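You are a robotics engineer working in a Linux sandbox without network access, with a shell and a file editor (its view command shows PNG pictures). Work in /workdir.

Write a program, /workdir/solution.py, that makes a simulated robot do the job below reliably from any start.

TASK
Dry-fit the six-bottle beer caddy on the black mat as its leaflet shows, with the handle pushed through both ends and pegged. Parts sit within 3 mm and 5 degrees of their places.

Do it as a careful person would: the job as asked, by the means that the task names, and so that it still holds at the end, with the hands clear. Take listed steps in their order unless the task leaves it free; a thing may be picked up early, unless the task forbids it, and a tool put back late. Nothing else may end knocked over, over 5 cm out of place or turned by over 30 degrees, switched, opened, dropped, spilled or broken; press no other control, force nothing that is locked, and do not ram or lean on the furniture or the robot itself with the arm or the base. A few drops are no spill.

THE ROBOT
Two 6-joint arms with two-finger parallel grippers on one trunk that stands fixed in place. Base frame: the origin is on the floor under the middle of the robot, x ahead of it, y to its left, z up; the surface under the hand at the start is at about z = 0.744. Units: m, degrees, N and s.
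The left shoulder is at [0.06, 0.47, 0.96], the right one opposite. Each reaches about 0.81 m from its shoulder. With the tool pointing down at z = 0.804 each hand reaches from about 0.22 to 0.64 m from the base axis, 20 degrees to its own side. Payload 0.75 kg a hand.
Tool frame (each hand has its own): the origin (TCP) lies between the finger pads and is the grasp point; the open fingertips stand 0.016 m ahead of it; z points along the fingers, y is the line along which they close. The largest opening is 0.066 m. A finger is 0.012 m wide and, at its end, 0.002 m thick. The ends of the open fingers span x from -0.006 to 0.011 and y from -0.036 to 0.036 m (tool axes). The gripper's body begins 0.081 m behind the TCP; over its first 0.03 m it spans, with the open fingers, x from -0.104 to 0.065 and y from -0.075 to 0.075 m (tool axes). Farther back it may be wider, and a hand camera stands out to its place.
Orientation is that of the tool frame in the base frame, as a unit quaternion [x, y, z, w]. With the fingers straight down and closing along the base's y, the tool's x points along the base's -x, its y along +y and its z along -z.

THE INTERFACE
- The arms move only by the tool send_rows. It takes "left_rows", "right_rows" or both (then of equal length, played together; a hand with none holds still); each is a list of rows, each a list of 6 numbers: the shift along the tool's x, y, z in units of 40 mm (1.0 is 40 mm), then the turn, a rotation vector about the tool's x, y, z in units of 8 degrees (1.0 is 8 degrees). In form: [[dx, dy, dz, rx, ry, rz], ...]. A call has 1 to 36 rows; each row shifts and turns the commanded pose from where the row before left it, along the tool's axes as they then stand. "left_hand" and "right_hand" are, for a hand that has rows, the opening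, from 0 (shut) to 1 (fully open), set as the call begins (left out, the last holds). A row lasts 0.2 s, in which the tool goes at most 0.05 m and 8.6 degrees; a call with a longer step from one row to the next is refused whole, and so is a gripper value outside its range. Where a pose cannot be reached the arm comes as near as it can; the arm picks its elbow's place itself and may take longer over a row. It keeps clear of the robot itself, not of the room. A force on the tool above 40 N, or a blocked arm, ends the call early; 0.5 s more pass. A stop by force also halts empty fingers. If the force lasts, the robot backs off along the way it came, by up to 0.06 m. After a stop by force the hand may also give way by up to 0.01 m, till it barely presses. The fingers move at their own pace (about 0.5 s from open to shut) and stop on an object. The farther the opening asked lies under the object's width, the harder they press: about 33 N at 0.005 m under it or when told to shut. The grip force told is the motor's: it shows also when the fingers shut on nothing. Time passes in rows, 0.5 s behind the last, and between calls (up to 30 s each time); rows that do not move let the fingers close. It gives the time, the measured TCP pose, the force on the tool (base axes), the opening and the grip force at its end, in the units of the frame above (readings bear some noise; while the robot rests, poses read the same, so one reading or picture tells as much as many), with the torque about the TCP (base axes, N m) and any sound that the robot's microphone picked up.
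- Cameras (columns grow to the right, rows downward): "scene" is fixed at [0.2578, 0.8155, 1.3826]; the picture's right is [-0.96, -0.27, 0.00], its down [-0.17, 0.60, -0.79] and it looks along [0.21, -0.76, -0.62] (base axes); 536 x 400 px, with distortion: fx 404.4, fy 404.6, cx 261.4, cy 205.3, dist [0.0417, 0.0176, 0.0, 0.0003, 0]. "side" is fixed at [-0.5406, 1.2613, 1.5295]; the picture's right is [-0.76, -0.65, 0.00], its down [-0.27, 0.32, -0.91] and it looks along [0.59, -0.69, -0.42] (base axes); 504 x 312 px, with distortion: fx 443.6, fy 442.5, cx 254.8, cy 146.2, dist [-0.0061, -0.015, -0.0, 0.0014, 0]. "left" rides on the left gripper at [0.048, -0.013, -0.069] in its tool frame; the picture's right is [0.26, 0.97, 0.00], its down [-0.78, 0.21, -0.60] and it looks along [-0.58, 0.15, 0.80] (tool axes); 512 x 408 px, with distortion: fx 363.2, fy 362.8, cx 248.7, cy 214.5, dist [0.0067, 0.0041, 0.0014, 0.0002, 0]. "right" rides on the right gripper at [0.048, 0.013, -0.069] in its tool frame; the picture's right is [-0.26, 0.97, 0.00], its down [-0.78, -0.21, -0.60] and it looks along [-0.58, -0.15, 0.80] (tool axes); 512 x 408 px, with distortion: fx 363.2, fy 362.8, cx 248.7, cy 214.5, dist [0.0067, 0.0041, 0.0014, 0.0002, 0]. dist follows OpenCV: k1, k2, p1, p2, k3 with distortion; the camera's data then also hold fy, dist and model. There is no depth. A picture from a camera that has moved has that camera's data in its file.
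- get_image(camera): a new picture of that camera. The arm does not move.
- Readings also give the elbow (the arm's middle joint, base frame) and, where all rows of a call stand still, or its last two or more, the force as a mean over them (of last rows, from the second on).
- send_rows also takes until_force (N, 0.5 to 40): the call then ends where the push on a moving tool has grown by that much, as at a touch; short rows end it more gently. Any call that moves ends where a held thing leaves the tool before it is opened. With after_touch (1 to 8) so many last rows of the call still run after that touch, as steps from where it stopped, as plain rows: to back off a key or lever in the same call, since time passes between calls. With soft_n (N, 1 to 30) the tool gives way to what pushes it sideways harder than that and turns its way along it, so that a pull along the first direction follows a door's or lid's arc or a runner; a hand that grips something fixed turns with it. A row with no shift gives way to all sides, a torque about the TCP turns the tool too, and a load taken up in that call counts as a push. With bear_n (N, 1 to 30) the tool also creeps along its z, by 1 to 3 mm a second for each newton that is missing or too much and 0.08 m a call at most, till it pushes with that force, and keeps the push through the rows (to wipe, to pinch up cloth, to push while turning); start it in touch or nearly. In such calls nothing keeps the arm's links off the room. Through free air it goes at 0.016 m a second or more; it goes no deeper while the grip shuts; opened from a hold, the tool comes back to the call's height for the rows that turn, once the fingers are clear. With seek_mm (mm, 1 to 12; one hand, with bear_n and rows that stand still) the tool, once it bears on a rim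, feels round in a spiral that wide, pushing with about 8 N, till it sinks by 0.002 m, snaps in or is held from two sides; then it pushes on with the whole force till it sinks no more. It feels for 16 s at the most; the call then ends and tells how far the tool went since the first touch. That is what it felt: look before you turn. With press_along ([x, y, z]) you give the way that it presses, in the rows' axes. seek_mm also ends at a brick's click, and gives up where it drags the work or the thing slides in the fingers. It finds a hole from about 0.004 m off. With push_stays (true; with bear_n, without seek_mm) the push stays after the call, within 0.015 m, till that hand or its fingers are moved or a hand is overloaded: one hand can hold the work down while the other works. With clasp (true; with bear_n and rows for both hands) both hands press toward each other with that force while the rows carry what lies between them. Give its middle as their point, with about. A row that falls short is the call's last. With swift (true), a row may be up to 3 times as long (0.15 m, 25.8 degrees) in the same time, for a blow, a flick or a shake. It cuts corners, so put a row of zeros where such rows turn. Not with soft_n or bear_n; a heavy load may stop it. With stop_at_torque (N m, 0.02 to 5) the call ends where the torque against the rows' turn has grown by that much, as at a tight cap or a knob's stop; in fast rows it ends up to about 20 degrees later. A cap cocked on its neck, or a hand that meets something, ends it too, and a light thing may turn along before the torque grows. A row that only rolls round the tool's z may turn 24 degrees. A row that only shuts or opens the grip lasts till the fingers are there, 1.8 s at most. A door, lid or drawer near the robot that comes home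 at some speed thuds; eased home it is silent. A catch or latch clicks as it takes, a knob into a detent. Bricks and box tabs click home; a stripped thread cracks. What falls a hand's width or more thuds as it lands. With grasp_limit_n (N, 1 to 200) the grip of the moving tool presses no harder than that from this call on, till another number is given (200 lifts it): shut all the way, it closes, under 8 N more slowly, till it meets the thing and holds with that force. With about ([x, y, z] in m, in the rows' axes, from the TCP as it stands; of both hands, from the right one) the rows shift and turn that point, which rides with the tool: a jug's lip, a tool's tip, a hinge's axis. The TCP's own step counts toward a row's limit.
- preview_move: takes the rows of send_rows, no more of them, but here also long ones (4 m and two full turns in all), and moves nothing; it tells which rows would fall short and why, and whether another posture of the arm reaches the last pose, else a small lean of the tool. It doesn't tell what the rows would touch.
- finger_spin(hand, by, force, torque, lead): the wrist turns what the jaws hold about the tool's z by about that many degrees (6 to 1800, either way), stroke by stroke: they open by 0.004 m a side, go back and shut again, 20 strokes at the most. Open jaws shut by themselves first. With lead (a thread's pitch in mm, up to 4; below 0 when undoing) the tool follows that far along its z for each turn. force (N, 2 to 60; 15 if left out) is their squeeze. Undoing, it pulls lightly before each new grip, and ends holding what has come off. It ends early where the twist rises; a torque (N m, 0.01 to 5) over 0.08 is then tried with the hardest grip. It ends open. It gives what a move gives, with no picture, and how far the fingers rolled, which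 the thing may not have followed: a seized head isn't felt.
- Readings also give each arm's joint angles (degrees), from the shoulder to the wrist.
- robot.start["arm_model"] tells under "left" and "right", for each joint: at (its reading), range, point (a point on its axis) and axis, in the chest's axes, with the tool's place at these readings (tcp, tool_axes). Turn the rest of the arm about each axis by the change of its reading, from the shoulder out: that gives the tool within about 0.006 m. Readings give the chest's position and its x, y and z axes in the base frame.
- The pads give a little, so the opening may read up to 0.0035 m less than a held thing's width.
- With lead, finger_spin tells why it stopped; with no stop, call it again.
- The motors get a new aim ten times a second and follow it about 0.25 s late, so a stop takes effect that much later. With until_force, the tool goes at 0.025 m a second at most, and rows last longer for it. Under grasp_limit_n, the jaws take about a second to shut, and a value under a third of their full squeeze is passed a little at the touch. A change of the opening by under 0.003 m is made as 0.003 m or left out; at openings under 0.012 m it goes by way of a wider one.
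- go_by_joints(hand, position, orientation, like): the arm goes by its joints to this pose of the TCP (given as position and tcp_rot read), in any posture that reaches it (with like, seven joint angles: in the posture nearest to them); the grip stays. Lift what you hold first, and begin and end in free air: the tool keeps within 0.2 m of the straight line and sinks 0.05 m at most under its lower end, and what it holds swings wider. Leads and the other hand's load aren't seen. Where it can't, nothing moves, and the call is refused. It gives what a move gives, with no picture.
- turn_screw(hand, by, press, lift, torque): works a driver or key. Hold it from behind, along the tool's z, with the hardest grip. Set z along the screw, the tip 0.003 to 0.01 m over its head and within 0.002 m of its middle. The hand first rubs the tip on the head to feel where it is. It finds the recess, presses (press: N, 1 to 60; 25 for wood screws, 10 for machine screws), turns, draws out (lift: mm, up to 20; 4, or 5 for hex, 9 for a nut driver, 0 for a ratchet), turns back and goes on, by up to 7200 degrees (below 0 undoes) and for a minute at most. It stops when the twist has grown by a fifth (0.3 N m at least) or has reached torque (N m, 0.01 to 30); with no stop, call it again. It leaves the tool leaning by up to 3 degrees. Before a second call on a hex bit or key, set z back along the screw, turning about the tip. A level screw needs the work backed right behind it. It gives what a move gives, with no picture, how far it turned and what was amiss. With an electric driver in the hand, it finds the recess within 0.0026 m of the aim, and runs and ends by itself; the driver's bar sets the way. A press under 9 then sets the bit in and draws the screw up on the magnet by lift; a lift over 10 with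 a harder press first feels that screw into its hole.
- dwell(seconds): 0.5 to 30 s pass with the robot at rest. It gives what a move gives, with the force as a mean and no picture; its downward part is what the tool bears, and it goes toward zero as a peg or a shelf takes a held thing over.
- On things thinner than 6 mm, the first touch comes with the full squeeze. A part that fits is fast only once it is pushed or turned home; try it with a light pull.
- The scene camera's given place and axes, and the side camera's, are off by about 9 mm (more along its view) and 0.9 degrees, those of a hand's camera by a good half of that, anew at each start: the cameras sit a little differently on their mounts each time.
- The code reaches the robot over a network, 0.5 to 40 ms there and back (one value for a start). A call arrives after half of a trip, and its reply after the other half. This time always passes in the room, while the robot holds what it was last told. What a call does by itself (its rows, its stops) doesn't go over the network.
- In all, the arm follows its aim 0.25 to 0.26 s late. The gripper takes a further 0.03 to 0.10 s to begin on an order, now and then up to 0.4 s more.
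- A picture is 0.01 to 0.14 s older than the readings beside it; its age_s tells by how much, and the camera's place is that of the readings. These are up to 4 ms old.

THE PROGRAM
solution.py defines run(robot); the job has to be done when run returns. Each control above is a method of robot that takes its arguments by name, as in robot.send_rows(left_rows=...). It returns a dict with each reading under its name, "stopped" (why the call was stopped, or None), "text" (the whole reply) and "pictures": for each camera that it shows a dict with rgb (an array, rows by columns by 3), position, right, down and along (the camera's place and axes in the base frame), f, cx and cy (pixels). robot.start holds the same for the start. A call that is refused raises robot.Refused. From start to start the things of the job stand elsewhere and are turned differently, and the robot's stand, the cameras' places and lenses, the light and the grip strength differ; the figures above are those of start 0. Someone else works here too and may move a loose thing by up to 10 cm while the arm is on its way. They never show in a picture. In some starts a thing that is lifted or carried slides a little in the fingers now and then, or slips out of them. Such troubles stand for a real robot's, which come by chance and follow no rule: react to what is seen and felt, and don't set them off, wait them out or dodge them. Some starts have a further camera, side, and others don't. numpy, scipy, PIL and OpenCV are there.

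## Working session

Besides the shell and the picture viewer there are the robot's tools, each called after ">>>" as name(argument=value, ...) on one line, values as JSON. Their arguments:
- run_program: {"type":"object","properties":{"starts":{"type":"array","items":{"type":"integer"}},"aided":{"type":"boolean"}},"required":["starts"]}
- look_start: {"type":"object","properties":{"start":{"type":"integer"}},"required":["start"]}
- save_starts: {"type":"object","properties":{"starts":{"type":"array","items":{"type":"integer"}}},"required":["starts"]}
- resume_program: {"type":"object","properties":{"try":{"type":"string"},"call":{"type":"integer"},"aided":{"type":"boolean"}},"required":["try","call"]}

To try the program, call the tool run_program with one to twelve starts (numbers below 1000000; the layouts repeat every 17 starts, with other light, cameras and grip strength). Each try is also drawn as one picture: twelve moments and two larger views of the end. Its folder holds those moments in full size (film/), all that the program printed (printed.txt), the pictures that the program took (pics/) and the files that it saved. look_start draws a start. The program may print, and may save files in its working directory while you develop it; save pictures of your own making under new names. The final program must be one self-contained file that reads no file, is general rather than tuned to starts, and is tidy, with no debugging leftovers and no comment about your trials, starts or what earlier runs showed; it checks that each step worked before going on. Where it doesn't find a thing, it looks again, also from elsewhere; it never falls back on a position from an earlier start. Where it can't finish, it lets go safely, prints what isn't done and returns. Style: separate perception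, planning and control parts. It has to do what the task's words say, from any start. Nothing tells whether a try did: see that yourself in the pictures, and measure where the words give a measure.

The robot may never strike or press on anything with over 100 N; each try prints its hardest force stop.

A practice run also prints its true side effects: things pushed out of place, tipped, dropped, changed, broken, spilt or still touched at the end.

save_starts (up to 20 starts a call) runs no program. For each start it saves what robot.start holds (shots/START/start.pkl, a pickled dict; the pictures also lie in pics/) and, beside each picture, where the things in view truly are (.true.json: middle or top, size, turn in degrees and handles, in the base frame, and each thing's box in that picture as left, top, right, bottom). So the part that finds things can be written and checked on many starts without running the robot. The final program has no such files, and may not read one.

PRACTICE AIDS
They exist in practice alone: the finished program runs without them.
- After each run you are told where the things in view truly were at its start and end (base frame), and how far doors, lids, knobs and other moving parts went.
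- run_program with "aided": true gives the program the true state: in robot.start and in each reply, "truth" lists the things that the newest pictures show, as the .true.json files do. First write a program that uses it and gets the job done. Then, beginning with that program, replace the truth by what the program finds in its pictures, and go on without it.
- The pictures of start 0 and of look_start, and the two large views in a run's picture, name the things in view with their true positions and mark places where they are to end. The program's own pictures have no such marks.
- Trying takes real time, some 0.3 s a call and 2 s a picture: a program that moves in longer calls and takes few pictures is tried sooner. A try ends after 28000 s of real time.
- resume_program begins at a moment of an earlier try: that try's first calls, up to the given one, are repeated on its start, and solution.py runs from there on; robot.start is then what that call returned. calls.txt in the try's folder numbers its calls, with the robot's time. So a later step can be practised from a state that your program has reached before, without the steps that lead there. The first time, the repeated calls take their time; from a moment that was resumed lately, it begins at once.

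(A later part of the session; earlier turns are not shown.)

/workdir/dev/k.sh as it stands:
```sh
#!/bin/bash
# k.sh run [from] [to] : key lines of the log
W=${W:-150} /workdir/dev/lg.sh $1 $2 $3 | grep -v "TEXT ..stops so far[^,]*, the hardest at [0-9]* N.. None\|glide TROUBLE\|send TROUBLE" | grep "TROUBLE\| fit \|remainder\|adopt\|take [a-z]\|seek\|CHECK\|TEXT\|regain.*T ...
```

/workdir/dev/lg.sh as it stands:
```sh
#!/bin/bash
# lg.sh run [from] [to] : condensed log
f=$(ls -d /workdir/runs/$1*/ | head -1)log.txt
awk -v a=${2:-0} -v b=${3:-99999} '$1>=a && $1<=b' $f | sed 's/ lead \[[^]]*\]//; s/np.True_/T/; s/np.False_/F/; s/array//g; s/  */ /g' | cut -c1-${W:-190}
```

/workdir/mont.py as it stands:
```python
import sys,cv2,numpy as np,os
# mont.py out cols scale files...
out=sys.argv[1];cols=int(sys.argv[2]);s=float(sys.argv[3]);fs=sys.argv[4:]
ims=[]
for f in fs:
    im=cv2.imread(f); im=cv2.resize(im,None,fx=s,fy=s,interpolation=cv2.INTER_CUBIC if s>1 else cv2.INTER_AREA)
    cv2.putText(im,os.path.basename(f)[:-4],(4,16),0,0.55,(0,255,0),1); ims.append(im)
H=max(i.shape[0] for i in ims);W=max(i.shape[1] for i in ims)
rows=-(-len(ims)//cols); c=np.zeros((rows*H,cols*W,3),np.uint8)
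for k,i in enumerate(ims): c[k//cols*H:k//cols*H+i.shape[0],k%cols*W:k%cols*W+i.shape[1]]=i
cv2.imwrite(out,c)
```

```bash
cd /workdir && W=170 dev/k.sh 033_start106 467 900 | grep -v "adopt"
```

```text
467 rem 2.3 a 0.5 off [-0.3 -0.2 2. -0.2 0.2 -0.1]
470 fit -> (([ 0.3, -0. , 0.2, 1.3, 0.1, 0.1]), 'floor', ([ 1.5, -1.9, 0.3, 0.3, 0.1, -3.7]))
470 CHECKPOINT 13 top rail 470
473 regain -> ('handle0', True)
475 regain -> ('handle0', True)
478 take top_rail0 right c[-126. 0. 0.] tilt 53 head 90 q[ 26. 41. 108. 90. 45. -140.] cost 3.1
485 fit top_rail0 f0.0 right c[-126. -0. -1.] tilt 53 head 86 q[ 17. 61. 42. 54. 66. -88.] cost 9.2
497 rem 0.9 a 1.8 off [ 1. 1. 0.9 0.3 0. -0.2]
506 rem 13.3 a 1.7 off [-1.2 1.2 12.9 1. 0.2 -0. ]
515 settle TROUBLE the right hand is not where it was sent
515 line_up TROUBLE the right hand is not where it was sent
516 fit TROUBLE the right hand is not where it was sent
517 fit top_rail0 f0.0 right c[127. -0. -1.] tilt 55 head 84 q[ 16. 60. 46. 59. 63. -92.] cost 7.9
538 rem 1.8 a 1.8 off [ 0.7 1.5 1.4 0.2 0.2 -0.1]
555 rem 3.8 a 1.9 off [-0.4 -1.3 3. 0.5 -0.4 0.3]
558 fit -> (([-0.3, 0.6, 0.2, 0.1, 0.1, 0.3]), 'floor', ([ 1.7, -1.4, 0.4, 0.3, 0.1, -3.9]))
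558 CHECKPOINT 14 top rail 558
558 take top_rail1 right c[ 0. -0. 0.] tilt 23 head 91 q[ 53. 44. 84. 23. 37. -54.] cost 1.3
568 fit top_rail1 f0.0 right c[ 0. 0. -0.] tilt 22 head 85 q[ 44. 51. 49. 16. 64. -47.] cost 2.8
585 rem 3.9 a 1.8 off [-0.7 1.5 3.1 0.5 0.4 0.1]
599 rem 5.8 a 1.9 off [-1.4 0.7 3.3 0.4 1.3 0.3]
616 rem 7.8 a 1.8 off [-1.6 0.4 5.7 0.7 1.1 0.3]
632 rem 3.8 a 1.5 off [-0.3 1.1 3.1 0.2 -0.3 0.2]
635 fit -> (([-0.4, 0.5, 0.2, 0.4, -0. , -0.1]), 'floor', ([ 1.7, -2.1, 0.4, 0.3, 0.1, -3.9]))
635 CHECKPOINT 15 handle 635
635 take handle0 right c[-35. 0. -0.] tilt 38 head 94 q[ 48. 33. 113. 79. 26. -116.] cost 0.4
637 regain -> ('handle0', True)
639 regain slide True handle0 [-50.1 -0. -0.1 0. 0.1 -0.1]
643 fit handle0 f0.0 right c[-35. 0. 1.] tilt 37 head 85 q[ 22. 34. 62. 35. 69. -72.] cost 2.7
649 regain -> ('handle0', True)
672 rem 1.1 a 3.2 off [ 1.1 0.3 -1.2 -0.3 -0.2 -0.9]
674 rem 5.0 a 0.3 off [ 5. -0.2 -0.7 -0.8 0.2 -0.2]
676 regain -> ('end_panel0', True)
676 regain -> ('long_divider0', True)
676 regain -> ('floor0', True)
676 regain -> ('long_divider0', True)
676 rem 36.6 a 7.6 off [36.5 0.2 -4.2 1.3 0.3 -2.6]
684 regain -> ('handle0', True)
694 rem 15.8 a 5.9 off [15.7 2. 0.1 0. -1.4 -1. ]
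699 regain -> ('handle0', True)
703 regain -> ('handle0', True)
712 line_up TROUBLE the handle or the caddy is not seen where it should be
713 fit TROUBLE the handle or the caddy is not seen where it should be
714 fit handle0 f0.0 right c[35. 0. -1.] tilt 40 head 88 q[ 20. 36. 59. 39. 72. -76.] cost 2.9
716 regain -> ('handle0', True)
719 regain -> ('end_panel0', True)
722 regain -> ('end_panel0', True)
741 rem 6.3 a 3.1 off [ 6.3 1.5 -0.4 0.2 -0.9 0. ]
743 rem 8.7 a 3.3 off [ 8.7 1.1 -1. 0.2 -0.8 -0.1]
745 rem 7.6 a 5.6 off [ 7.5 2. -1.2 0.4 -1.7 0.3]
747 rem 5.5 a 9.1 off [ 5.3 2.9 -3.1 0.5 -2.2 0.2]
749 rem -3.1 a 3.1 off [-3.3 -3.2 1.5 0.4 -1.5 -2. ]
751 rem -2.4 a 1.8 off [-2.4 0.4 -0.6 0.6 1. 0.2]
753 rem -4.2 a 2.0 off [-4.2 -0.1 0.6 0.8 0.5 0.2]
756 fit -> (([107.4, 1.1, -0.5, 1.3, -2.8, 0.8]), 'floor', ([-2.6, 3.7, 0.6, 0.4, -0.2, -0.9]))
756 take handle0 right c[-78. 0. 0.] tilt 90 head 22 q[ 50. 39. 88. -139. 46. 56.] cost 3.2
766 fit handle0 f0.0 right c[-79. 1. -0.] tilt 90 head 21 q[ 57. 56. 53. -115. 40. 32.] cost 3.1
789 rem -1.2 a 1.4 off [-1.2 0.4 0.4 -0.7 0.3 -0.1]
791 rem 0.4 a 3.8 off [ 0.4 0.6 0.6 -1. 1.1 -0.6]
793 rem 2.9 a 1.3 off [ 2.9 0.1 -0.3 0.1 0.5 -0.1]
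800 rem 0.1 a 1.9 off [ 0.1 0.4 -0.8 0.5 0.6 -0.2]
803 fit -> (([ 0.5, 0.7, -0.4, -1.1, 0.2, 0. ]), 'floor', ([-1.7, 4.8, 0.7, 0.4, -0. , -1. ]))
803 CHECKPOINT 16 peg 803
803 take peg0 left c[-0. 0. 19.] tilt 38 head -47 q[ 24. 44. 82. 37. 23. -54.] cost 0.6
817 take peg0 right c[-0. 0. 19.] tilt 67 head 90 q[ 60. 56. 78. 121. 33. -138.] cost 0.0
825 fit peg0 f0.6 right c[-1. -0. 19.] tilt 67 head 89 q[ 17. 36. 67. 71. 68. -97.] cost 4.1
837 regain -> ('end_panel0', True)
842 rem -1.1 a 1.2 off [ 0.1 0.9 -1.1 0.6 -0. 0.1]
844 rem 1.8 a 1.0 off [-0.5 -0.3 1.8 0.5 1.1 -0.1]
846 rem 0.7 a 0.9 off [-0.5 -0.1 0.7 0.4 0.9 -0.1]
849 fit -> (([ 0.4, 0.2, -2.3, -0.5, 0.3, -0. ]), 'floor', ([-1.9, 4.7, 0.5, 0.4, -0.1, -1. ]))
849 CHECKPOINT 17 peg 849
849 take peg1 left c[ 0. 0. 19.] tilt 68 head -90 q[ 1. 58. 73. 73. 75. -132.] cost 0.1
856 fit peg1 f1.0 left c[-1. -0. 19.] tilt 68 head -61 q[ 23. 23. 89. 83. 35. -98.] cost 3.8
869 rem 0.4 a 0.9 off [ 1. -0.1 0.4 -0.1 0.3 -0.1]
871 rem 1.0 a 0.5 off [ 0.4 -0.4 1. -0.2 0.4 0. ]
873 rem -0.2 a 0.7 off [ 0.6 0.3 -0.2 0.1 0.1 -0.1]
876 fit -> (([ 1.1, 0.2, 0.3, 0.7, -0. , 0. ]), 'floor', ([-2.3, 5. , 0.5, 0.4, -0.1, -0.9]))
876 CHECKPOINT 18 inspect 876
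881 regain -> ('peg0', True)
883 END floor0 [-2. 4.5 0.6 0.3 -0.1 -1.1] trust [3. 3.]
883 END end_panel0 [-0.9 0.2 -0.6 0.3 0.3 0.1] trust [3. 3.]
883 END end_panel1 [-0.1 0.2 0.4 0.2 0.2 0.1] trust [3. 3.]
883 END long_divider0 [-0.8 0.5 -0.1 0.2 0.3 -0. ] trust [3. 3.]
883 END short_divider0 [-0.2 0.6 0.4 0.7 -0.1 0. ] trust [3. 3.]
883 END short_divider1 [0.2 1.1 0.4 0.8 0. 0. ] trust [3. 3.]
883 END red_slat0 [-0.2 0.1 0.6 0.7 0.2 0.1] trust [3. 2.97]
883 END red_slat1 [-0.6 -0.1 0.9 0.5 0.1 -0. ] trust [3. 3.]
883 END pale_slat0 [ 0.1 -0.2 0.8 -1.1 0. -0.1] trust [3. 3.]
883 END pale_slat1 [ 0.4 0.2 0.7 -0.1 -0. -0. ] trust [3. 3.]
883 END pale_slat2 [-0.7 -0.7 0.7 1.3 0.1 -0.2] trust [3. 3.]
883 END pale_slat3 [-0.3 -0.1 0.5 -0.4 0.1 -0.1] trust [3. 3.]
883 END top_rail0 [ 0.5 0.7 -0.1 -0.5 0.2 0.2] trust [3. 3.]
883 END top_rail1 [ 0.6 0.2 0.2 0.6 0.3 -0.1] trust [3. 3.]
883 END handle0 [ 0.6 0.8 -0.4 -1.7 0.3 0. ] trust [3. 2.99]
883 END peg0 [-0.7 0.9 -0.7 0.9 0.6 -0. ] trust [0.5 0.5]
883 END peg1 [ 0.4 0.5 0.4 -0.1 0. 0. ] trust [3. 3.]
```

```bash
cd /workdir && for r in 105 107 108 110; do echo == $r; W=150 dev/k.sh 033_start$r | awk '/CHECKPOINT 13/,/CHECKPOINT 16/' | grep " fit [th]\| rem \|TROUBLE"; done; grep -c "adopt -> ('[a-z]*_slat[0-9]', \(np.\)\?False" runs/*/log.txt | grep -v ":0"
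```

```text
== 105
465 fit top_rail0 f0.0 left c[125. -9. -0.] tilt 90 head -47 q[ 22. 56. 80. 148. 52. -69.] cost 7.1
474 rem 0.2 a 0.6 off [-0.5 0.1 -0.5 0.1 0.3 0. ]
481 rem 2.5 a 0.7 off [-0.2 0.5 2.1 0.2 0.2 0.1]
492 fit top_rail1 f0.0 right c[-40. -0. 1.] tilt 7 head 83 q[ 45. 53. 41. 5. 80. 137.] cost 4.2
513 rem 1.2 a 1.7 off [ 0.2 1.1 0.6 -0. -0.3 -0.3]
523 rem 15.2 a 3.6 off [-0.3 2.1 8.6 0.1 3.4 -0.8]
526 line_up TROUBLE the top rail has shifted too far in the fingers
527 fit TROUBLE the top rail has shifted too far in the fingers
538 fit top_rail1 f0.0 left c[-1. 0. -0.] tilt 37 head -91 q[ 39. 44. 66. 38. 51. -73.] cost 2.5
549 rem 1.3 a 1.7 off [-1.1 1.1 1. 0.1 -0.2 0. ]
556 rem 2.5 a 0.9 off [-0.4 0.8 2.3 0.2 -0.1 0. ]
566 fit handle0 f0.0 right c[-34. -0. -0.] tilt 23 head 86 q[ 28. 43. 40. 19. 85. -60.] cost 3.4
597 rem -3.2 a 1.0 off [-3.2 0. -0.8 0.6 -0.1 0.1]
599 rem 1.7 a 3.9 off [ 1.6 0.8 -0.1 0.1 -1.4 -0.1]
601 rem 2.8 a 0.5 off [ 2.8 -0.2 -0.4 0. 0.2 0.1]
603 rem -2.6 a 2.1 off [-2.6 -0.4 -0.2 0.6 0.8 0.2]
605 rem 3.0 a 4.0 off [ 3. 0.7 -2.3 -0.1 -0.5 -0.4]
617 fit handle0 f0.0 right c[-78. 1. -0.] tilt 91 head 20 q[ 58. 57. 51. -112. 42. 28.] cost 3.2
636 rem 3.3 a 2.7 off [ 3.3 0.5 -1.1 0. -0.6 -0.1]
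638 rem 7.2 a 2.7 off [ 7.1 1.8 -1.4 -0.1 -0.3 0.5]
640 rem 1.1 a 4.7 off [ 1.1 1.9 -2.1 -0.1 0.9 0.8]
642 rem 3.0 a 2.0 off [ 3. 0.3 -0.7 -1.2 -0.5 -0.4]
649 rem -0.2 a 1.6 off [-0.2 0.3 -1.4 0.1 0.1 0.1]
== 107
419 fit top_rail0 f0.0 right c[-126. -0. 0.] tilt 53 head 86 q[ 17. 63. 39. 54. 67. -87.] cost 9.6
432 rem 6.3 a 2.2 off [-0.4 1.6 5.9 0.2 0.2 -0.3]
443 rem 1.1 a 0.2 off [0.1 0.1 0.9 0.3 0.1 0. ]
451 rem 2.2 a 0.7 off [ 0. 0.7 1.7 0.2 -0.2 -0.1]
461 fit top_rail1 f0.0 left c[40. -0. -0.] tilt 8 head -94 q[ 44. 54. 41. 6. 80. 129.] cost 4.2
475 rem 5.9 a 1.6 off [0.8 1.3 5.8 0.1 0. 0.1]
485 rem 10.6 a 2.8 off [ 2.2 1.8 9.6 0.7 -0.4 -0.3]
492 rem 5.3 a 1.9 off [0.8 1.3 2.6 0. 1.4 0.3]
508 rem 3.4 a 2.8 off [ 0.3 1.7 2.8 -0.1 -0.3 0.6]
515 rem 3.5 a 0.7 off [ 0.2 0.6 2.5 -0. -0.5 0. ]
527 fit handle0 f0.0 right c[-35. 0. -1.] tilt 37 head 86 q[ 22. 34. 61. 35. 70. -72.] cost 2.8
557 rem 2.6 a 3.5 off [ 2.6 0.9 -1.2 -0.6 -0.5 -0.6]
559 rem 5.5 a 4.9 off [ 5.5 2. -1.4 -0.4 -0.4 -0.9]
561 rem 5.6 a 4.1 off [ 5.6 1.9 -1.3 -0.7 -0.3 -0.6]
563 rem 5.9 a 4.3 off [ 5.9 1.7 -1.2 -0.9 -0.4 -0.8]
565 rem -0.6 a 2.6 off [-0.6 2.2 -1.4 -0.2 0.3 0.2]
578 fit handle0 f0.0 right c[-78. 1. -0.] tilt 90 head 19 q[ 58. 57. 52. -112. 43. 29.] cost 3.2
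598 rem -2.0 a 1.8 off [-2. -0.2 -0.6 -0.4 0.7 -0.3]
600 rem 2.8 a 1.0 off [ 2.8 -0. -0.5 -0.5 0.3 -0.1]
602 rem 6.1 a 1.1 off [ 6.1 -0.1 -0.9 0.1 0.1 -0.1]
604 rem 4.4 a 2.9 off [ 4.4 -0.5 -1.8 0.5 0.5 -0.3]
611 rem -0.4 a 2.2 off [-0.5 0.4 -0.8 0.9 -0.6 -0.3]
== 108
497 fit top_rail0 f0.0 right c[-127. -0. 1.] tilt 53 head 86 q[ 17. 61. 42. 55. 66. -88.] cost 8.7
520 rem 4.0 a 1.5 off [-0.2 -0.8 3.6 0.8 -0.2 0.4]
535 rem 8.2 a 1.1 off [-1.2 0.6 7.1 0.5 0.5 0.1]
541 rem 7.8 a 1.5 off [-1.5 1. 7. 0.4 0.4 -0. ]
551 rem 9.5 a 5.5 off [ 0.5 4.3 8.7 0.4 0.4 -0.6]
553 fit TROUBLE the top rail does not go in
554 fit top_rail0 f0.0 right c[127. 0. 1.] tilt 56 head 85 q[ 16. 60. 47. 60. 63. -93.] cost 7.6
574 rem 4.3 a 1.5 off [0.8 1.4 2.8 0.2 0.7 0. ]
584 rem 1.9 a 1.1 off [-0.8 0.5 1.6 0.3 0.1 -0.1]
596 rem 2.1 a 1.3 off [ 0.2 0.8 1.8 0.4 -0.1 -0.3]
609 fit top_rail1 f0.0 right c[ 0. -0. 1.] tilt 30 head 86 q[ 43. 46. 60. 26. 53. -55.] cost 2.9
623 rem 7.8 a 2.8 off [-1.9 1.4 3.6 0.5 -2.1 0.5]
634 rem 4.7 a 1.5 off [-0.7 1.2 3.1 0.1 -0.8 -0.1]
646 rem 2.9 a 0.9 off [-0.2 0.7 2.4 0.2 0.3 -0.1]
652 rem 2.7 a 0.6 off [-0.4 0.1 2.1 -0.1 0.3 -0.2]
663 fit handle0 f0.0 right c[-34. 0. 0.] tilt 23 head 87 q[ 27. 40. 46. 19. 83. -60.] cost 3.2
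697 rem 0.7 a 1.2 off [ 0.7 -0.3 0.4 0.1 -0.6 -0.2]
699 rem 3.0 a 2.4 off [ 3. 0.8 -0.3 -0.1 -0.3 -0.6]
701 rem 4.9 a 1.8 off [ 4.9 1.1 -0.4 0.1 -0.3 -0.1]
703 rem 3.3 a 1.9 off [ 3.3 1.3 -0.5 0.2 -0.5 0.2]
705 rem 2.5 a 1.7 off [ 2.5 0.4 -0.9 -0. -0.3 0.2]
717 fit handle0 f0.0 right c[-78. 1. -0.] tilt 90 head 20 q[ 58. 55. 55. -115. 42. 31.] cost 3.0
729 rem 1.6 a 3.0 off [ 1.5 -0.3 -1.3 -0.1 -0.7 -0.1]
731 rem 1.2 a 2.3 off [ 1.2 -0.1 -1.6 -1. -0.3 0. ]
733 rem 6.2 a 1.4 off [ 6.2 0.4 -1.1 0.2 -0.2 0.1]
735 rem 2.0 a 1.7 off [ 2. 0.2 -1.6 -0.1 0. 0.3]
743 rem 0.9 a 3.0 off [ 0.9 1.3 -0.8 0.3 0.7 0.4]
== 110
498 fit top_rail0 f0.0 right c[-126. -0. 0.] tilt 52 head 85 q[ 17. 60. 43. 54. 65. -88.] cost 9.1
508 rem 1.1 a 0.4 off [ 0.3 -0.1 0.7 0.1 0.2 0.1]
515 rem 2.3 a 1.0 off [ 0.4 0.9 1.5 0.3 -0.4 -0. ]
528 fit top_rail1 f0.0 right c[ 1. -0. 0.] tilt 22 head 86 q[ 44. 51. 49. 16. 64. -46.] cost 2.9
541 rem 5.9 a 1.8 off [-0.9 1.2 4.2 0.2 -0.9 -0.2]
552 rem 3.2 a 0.2 off [-0.1 0. 3. -0. 0.1 0.1]
559 rem 5.3 a 1.4 off [ 0.1 -0.7 3.8 0.2 -0.8 -0.3]
570 rem 2.1 a 0.6 off [-0.3 0.3 1.2 0. -0.5 0.1]
580 fit handle0 f0.0 right c[-34. -0. -1.] tilt 22 head 85 q[ 27. 39. 48. 19. 81. -59.] cost 3.1
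604 rem 1.5 a 2.5 off [ 1.5 0.8 -1.1 0.2 -0.2 -0.5]
606 rem 0.7 a 2.2 off [ 0.7 0.8 -1.4 0. 0.1 -0.4]
608 rem 2.6 a 0.7 off [ 2.6 0.1 -1. -0.2 0.1 0.2]
610 rem -2.2 a 0.7 off [-2.2 0.1 -0.5 -0.2 0. 0.2]
612 rem 0.8 a 2.5 off [ 0.8 1.4 -0.8 -0.3 -0.4 -0.1]
624 fit handle0 f0.0 right c[-79. -0. -0.] tilt 90 head 18 q[ 58. 57. 52. -111. 44. 28.] cost 3.1
643 rem -4.2 a 2.6 off [-4.2 -0.7 -1.3 -0.1 0.6 -0.4]
645 rem -1.2 a 2.8 off [-1.2 -0.2 -1.1 -0.1 0.9 -0.6]
647 rem 1.4 a 2.5 off [ 1.4 -0.5 -0.8 -0.1 -0.5 0.6]
653 rem -0.0 a 1.1 off [-0. 0.7 0.1 -0.1 0.4 0.1]
runs/020_start7/log.txt:5
runs/022_start35/log.txt:1
runs/029_start113/log.txt:1
runs/033_start103/log.txt:10
```

```bash
cd /workdir && W=200 dev/lg.sh 033_start106 666 696; W=200 dev/lg.sh 033_start106 497 516
```

```text
 669 773 settle -> [ 0.2 -0.8 0.4 -0.1 0.1 0.3]
 669 773 line_up -> doubt 2.02
 669 773 stroke 
 671 785 glide -> right err [-0.9 -0.6 -1.4] 0.6 F [-11. -2. -1.] w 17.0
 672 787 look -> left floor0 139/0.34 end_panel0 1222/0.64 long_divider0 319/0.54 short_divider0 188/0.78 pale_slat0 78/0.42 top_rail1 391/0.54 handle0 357/0.93 | inhand [ 3.7 0.7 -3.1 2.4 -0.4 -2. ]
 672 787 remainder -> 1.1 of 7.9 astray 3.2 off [ 1.1 0.3 -1.2 -0.3 -0.2 -0.9]
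 672 787 stroke -> True
 672 787 stroke 
 673 788 glide -> right err [ 0.6 -2.8 -0.8] 0.7 F [-13. -1. -3.] w 17.0
 674 789 look -> left floor0 139/0.31 end_panel0 1208/0.64 long_divider0 310/0.58 short_divider0 188/0.83 pale_slat0 78/0.39 top_rail1 382/0.54 handle0 425/0.85 | inhand [ 3.4 0.6 -3. 3.1 -0. -1.9]
 674 789 remainder -> 5.0 of 6.0 astray 0.3 off [ 5. -0.2 -0.7 -0.8 0.2 -0.2]
 674 789 stroke -> True
 674 789 stroke 
 675 792 glide -> right err [ 8.3 -26.9 -1.8] 2.0 F [-15. -12. 0.] w 17.3
 676 794 regain -> ('end_panel0', True)
 676 794 regain -> ('long_divider0', True)
 676 794 regain -> ('floor0', True)
 676 794 regain -> ('long_divider0', True)
 676 795 look -> left floor0 143/0.30 end_panel0 1184/0.61 long_divider0 230/0.60 short_divider0 132/0.77 top_rail1 459/0.49 handle0 438/0.87 | inhand [ 2.6 0.9 -3.2 3.6 0.7 -0.9]
 676 795 remainder -> 36.6 of 9.0 astray 7.6 off [36.5 0.2 -4.2 1.3 0.3 -2.6]
 676 795 stroke -> False
 677 798 glide -> right err [-3.7 11.8 -0. ] 1.2 F [18. 7. -2.] w 17.0
 677 798 line_up 
 677 799 best -> left promise 2.65
 679 804 travel -> 3 corners q[ 51. 42. 48. -1. 47. -98.] left err [-0.5 0.9 2.4] 0.3 F [-16. 19. -5.] w 65.8
 680 806 look -> left end_panel0 1167/0.49 top_rail1 267/0.55! handle0 183/0.59 | inhand [ 2.2 1. -3.3 3.3 0.6 -0.8]
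 681 808 look -> left end_panel0 1179/0.50 top_rail1 267/0.54! handle0 191/0.54 | inhand [ 2.2 1. -3.3 3.3 0.6 -0.8]
 682 810 glide -> right err [-5.2 15.4 -1. ] 1.6 F [17. 7. -2.] w 17.2
 683 812 look -> left end_panel0 1188/0.53 top_rail1 434/0.65! handle0 123/0.36 | inhand [ 2.2 1. -3.2 3.4 0.6 -0.8]
 684 814 regain -> ('handle0', True)
 684 814 look -> right end_panel0 568/0.44 end_panel1 75/0.43 red_slat1 86/0.48 top_rail1 291/0.49 handle0 410/0.86 | inhand [ 2.9 0. -1.4 1.6 -1.5 -4.1]
 684 815 best -> left promise 3.77
 685 819 travel -> 3 corners q[ 66. 51. 43. -82. 47. -18.] left err [-4. -2.3 3.8] 0.8 F [-10. 22. -1.] w 65.8
 686 821 look -> left end_panel0 534/0.41 handle0 315/0.60 | inhand [-4.6 0.3 4. 3.4 -1.2 -5.2]
 686 821 settle [6.7 0.2 0.3 4.3 1.2 2.9]
 690 825 settle -> [ 7. -0.2 0. 2.1 1.4 2. ]
 690 825 line_up -> doubt 3.03
 690 825 stroke 
 693 839 glide -> right err [ 1.7 -6.5 0.4] 0.9 F [-15. -1. -3.] w 17.2
 694 841 look -> left end_panel0 413/0.45 handle0 312/0.83 | inhand [-5.8 0.2 5.3 3.2 -2.5 -5.1]
 694 841 remainder -> 15.8 of 10.0 astray 5.9 off [15.7 2. 0.1 0. -1.4 -1. ]
 694 841 stroke -> False
 695 843 glide -> right err [-0.1 0.7 -1.6] 1.0 F [ 9. 4. -5.] w 17.2
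 695 843 line_up 
 695 844 best -> left promise 3.40
 696 846 travel -> 2 corners q[ 62. 48. 50. -74. 42. -33.] left err [ 3. 2.6 -4.4] 0.7 F [ 13. -25. -3.] w 65.8
 497 572 look -> left floor0 177/0.36 end_panel0 791/0.65 end_panel1 123/0.47 long_divider0 392/0.57 short_divider0 217/0.46 short_divider1 424/0.48 red_slat0 423/0.64 pale_slat0 398/0.35! pale_slat2 
 497 572 remainder -> 0.9 of 4.0 astray 1.8 off [ 1. 1. 0.9 0.3 0. -0.2]
 497 572 stroke -> True
 497 572 line_up 
 497 572 best -> left promise 0.96
 498 575 travel -> 4 corners q[20. 40. 50. 48. 77. 51.] left err [ 0.6 -1. -0.8] 0.2 F [ 5. -1. 5.] w 65.8
 499 577 look -> left floor0 475/0.41 end_panel0 119/0.44 end_panel1 1339/0.56 long_divider0 270/0.61 short_divider0 473/0.56 short_divider1 214/0.54 red_slat0 221/0.65 red_slat1 333/0.36 pale_slat0 1
 500 578 glide -> right err [ 0.1 -1. -0.7] 0.4 F [-2. -1. -1.] w 31.0
 500 578 settle [-0.9 -1.4 -0.2 -0. -0.2 0.3]
 503 580 settle -> [ 0.3 0.2 -0.9 -0.6 -0.2 -0.1]
 504 581 look -> left floor0 464/0.40 end_panel0 108/0.39 end_panel1 1345/0.52 long_divider0 275/0.57 short_divider0 462/0.54 short_divider1 214/0.57 red_slat0 210/0.61 red_slat1 343/0.40 pale_slat0 1
 504 581 settle [-0. 0.5 -0.5 -0.6 -0.1 -0.1]
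 504 581 settle -> [-0. 0.5 -0.5 -0.6 -0.1 -0.1]
 504 581 line_up -> doubt 0.59
 504 581 stroke 
 505 584 glide -> right err [ 1.2 3. 12.6] 1.2 F [ 3. -0. 5.] w 31.0
 506 586 look -> left floor0 465/0.37 end_panel0 98/0.43 end_panel1 1367/0.55 long_divider0 310/0.54 short_divider0 521/0.55 short_divider1 224/0.53 red_slat0 234/0.60 red_slat1 355/0.36 pale_slat0 16
 506 586 remainder -> 13.3 of 4.0 astray 1.7 off [-1.2 1.2 12.9 1. 0.2 -0. ]
 506 586 stroke -> False
 507 587 glide -> right err [ 0.5 -0.8 2.6] 0.4 F [30. 8. -7.] w 31.0
 507 587 line_up 
 507 588 best -> left promise 1.22
 508 589 look -> left floor0 453/0.40 end_panel0 91/0.38 end_panel1 1339/0.55 long_divider0 280/0.58 short_divider0 464/0.56 short_divider1 214/0.58 red_slat0 211/0.64 red_slat1 344/0.39 pale_slat0 14
 509 590 glide -> right err [-0.3 1.1 5.7] 0.7 F [5. 2. 3.] w 31.0
 510 591 look -> left floor0 453/0.40 end_panel0 98/0.50 end_panel1 1329/0.58 long_divider0 276/0.59 short_divider0 464/0.56 short_divider1 214/0.55 red_slat0 211/0.66 red_slat1 344/0.43 pale_slat0 14
 511 592 look -> right end_panel0 654/0.42 end_panel1 67/0.71 short_divider1 92/0.60 pale_slat2 378/0.39 top_rail0 644/0.56 | inhand [ 0.6 -0. 0.4 0.4 -0.3 0. ]
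 511 592 settle [ 1.9 2.6 -10.2 -0.3 -0.6 -0.5]
 515 596 settle TROUBLE the right hand is not where it was sent
 515 596 line_up TROUBLE the right hand is not where it was sent
 515 596 back_out 
 516 597 glide -> right err [ 0.8 -4.9 -17.8] 1.7 F [-0. 0. -6.] w 31.0
 516 597 fit TROUBLE the right hand is not where it was sent
 516 597 recover 
```

```bash
cd /workdir && W=230 dev/lg.sh 033_start106 635 669 | cut -c1-230; ls runs/033_start106/ov | awk -F_ '$1>=635 && $1<=700' | tr '\n' ' '
```

```text
 635 735 look -> left floor0 982/0.51 end_panel1 515/0.64 long_divider0 312/0.63 short_divider0 76/0.48 short_divider1 441/0.64 red_slat0 211/0.71 pale_slat0 173/0.61 pale_slat1 139/0.77 pale_slat2 224/0.81 top_rail0 199/0.76 top_
 635 735 fit -> (([-0.4, 0.5, 0.2, 0.4, -0. , -0.1]), 'floor', ([ 1.7, -2.1, 0.4, 0.3, 0.1, -3.9]))
 635 735 adopt -> ('top_rail1', T, ([-0.4, 0.5, 0.2, 0.4, -0. , -0.1]))
 635 735 CHECKPOINT 15 handle 635
 635 736 plan -> [('right', 0.4)]
 635 736 take handle0 right c[-35. 0. -0.] tilt 38 head 94 q[ 48. 33. 113. 79. 26. -116.] cost 0.4
 636 737 travel -> 3 corners q[ 42. 19. 121. 65. 32. -106.] right err [0.6 1. 1.1] 0.3 F [ 8. 7. -6.] w 65.9
 637 738 regain -> ('handle0', True)
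 637 738 look -> right floor0 131/0.39 top_rail1 95/0.57 handle0 305/0.43
 638 739 glide -> right err [1.1 0.3 0.8] 0.1 F [-5. -6. 6.] w 45.8
 639 740 regain slide True handle0 [-50.1 -0. -0.1 0. 0.1 -0.1]
 639 740 look -> right handle0 442/0.85
 640 741 glide -> right err [1.4 1. 1.7] 0.5 F [-2. -4. 5.] w 45.8
 640 741 settle [ 1.9 1.5 0.8 -0.4 0.3 -0. ]
 641 741 settle -> [-0. 0.6 -0.8 -0.2 0.1 -0.5]
 642 742 take -> [ 0.4 -0. 0.5 -0. 0.1 0. ]
 643 742 glide -> right err [-0.7 -1. -1.1] 0.2 F [ 8. 8. -10.] w 17.0
 643 742 plan -> [('right', 2.7)]
 643 742 fit handle0 fitting 0.0 right c[-35. 0. 1.] tilt 37 head 85 q[ 22. 34. 62. 35. 69. -72.] cost 2.7
 645 745 travel -> 5 corners q[ 1. 23. 80. 38. 76. -94.] right err [ 0.3 -2.3 0.1] 0.3 F [13. -1. -2.] w 17.0
 645 745 line_up 
 645 746 best -> left promise 6.56
 646 748 travel -> 3 corners q[ 39. 33. 75. 107. 29. 71.] left err [-1.1 -1.2 -1.8] 0.5 F [-11. 11. 1.] w 65.8
 647 750 look -> left floor0 125/0.24 end_panel0 1039/0.54 long_divider0 313/0.55 short_divider0 265/0.73 red_slat0 156/0.65 red_slat1 73/-0.00! pale_slat0 156/0.44 pale_slat2 146/0.69 top_rail0 226/0.46 top_rail1 312/0.49 handle0
 648 751 look -> left floor0 125/0.32 end_panel0 1039/0.54 long_divider0 312/0.57 short_divider0 265/0.70 red_slat0 156/0.58 red_slat1 73/0.04! pale_slat0 156/0.44 pale_slat2 146/0.65 top_rail0 226/0.44 top_rail1 311/0.48 handle0 
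 649 752 regain -> ('handle0', True)
 649 752 look -> right floor0 238/0.68 end_panel0 490/0.51 red_slat1 77/0.55 pale_slat1 75/0.45 pale_slat3 66/0.51 top_rail1 228/0.55 handle0 415/0.64 | inhand [-1.7 -0. 2.9 -1.5 0.3 1.4]
 649 753 best -> left promise 5.31
 651 758 travel -> 3 corners q[ 59. 38. 80. -140. 28. -37.] left err [-1.7 -0.2 0.3] 0.3 F [0. 1. 4.] w 65.8
 652 759 look -> left floor0 127/0.32 end_panel0 1205/0.62 long_divider0 330/0.56 short_divider0 163/0.80 pale_slat0 89/0.30! top_rail1 342/0.61 handle0 443/0.86 | inhand [ 2.8 1.1 -2.7 1.3 0.1 -1. ]
 653 760 glide -> right err [-0.9 0.4 -0.2] 0.2 F [16. 1. -2.] w 17.0
 654 761 regain -> ('long_divider0', False)
 654 761 look -> left floor0 139/0.26 end_panel0 1230/0.61 long_divider0 319/0.51! short_divider0 163/0.82 pale_slat0 89/0.30 top_rail1 355/0.61 handle0 367/0.91 | inhand [ 2.6 1.3 -2.5 1.7 0. -1.4]
 655 763 look -> right floor0 114/0.75 end_panel0 553/0.47 end_panel1 67/0.35 red_slat1 83/0.48 pale_slat1 81/0.53 pale_slat3 71/0.50 top_rail1 261/0.56 handle0 407/0.59 | inhand [ 3.6 0.6 -3. 2.1 0.1 -1.3]
 655 763 settle [ 1.4 2.1 1. 0.8 0.2 -0.2]
 659 766 settle -> [ 0.1 0.6 -0.3 -0.1 -0.1 -0. ]
 660 767 look -> left floor0 139/0.19 end_panel0 1231/0.59 long_divider0 320/0.52 short_divider0 105/0.80 pale_slat0 89/0.27! top_rail1 366/0.59 handle0 376/0.91 | inhand [ 3.5 0.7 -3. 2.3 0.1 -1.5]
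 660 767 settle [-0.2 0.5 -0.3 0.2 -0. -0.1]
 664 769 settle -> [-1.9 -1.2 1.1 0. 0.1 0.3]
 665 770 look -> left floor0 139/0.25 end_panel0 1242/0.61 long_divider0 321/0.59 short_divider0 164/0.77 pale_slat0 90/0.33! top_rail1 378/0.57 handle0 376/0.88 | inhand [ 3.4 0.7 -2.9 2.5 0.1 -1.6]
 665 770 settle [-2. -1.4 1.1 0.2 0.1 0.3]
 669 773 settle -> [ 0.2 -0.8 0.4 -0.1 0.1 0.3]
 669 773 line_up -> doubt 2.02
 669 773 stroke 
0635_left.jpg 0637_regain.jpg 0637_right.jpg 0639_right.jpg 0647_left.jpg 0648_left.jpg 0649_regain.jpg 0649_right.jpg 0652_left.jpg 0654_left.jpg 0654_regain.jpg 0655_right.jpg 0660_left.jpg 0665_left.jpg 0672_left.jpg 0674_left.jpg 0676_left.jpg 0676_regain.jpg 0680_left.jpg 0681_left.jpg 0683_left.jpg 0684_regain.jpg 0684_right.jpg 0686_left.jpg 0694_left.jpg 0697_left.jpg 0698_left.jpg 0699_regain.jpg 0699_right.jpg 
```

```bash
cd /workdir && python3 mont.py v/a.jpg 3 0.6 $(for n in 0639_right 0647_left 0649_right 0652_left 0665_left 0672_left 0674_left 0676_left 0686_left; do echo runs/033_start106/ov/$n.jpg; done)
```

```text
(no output)
```

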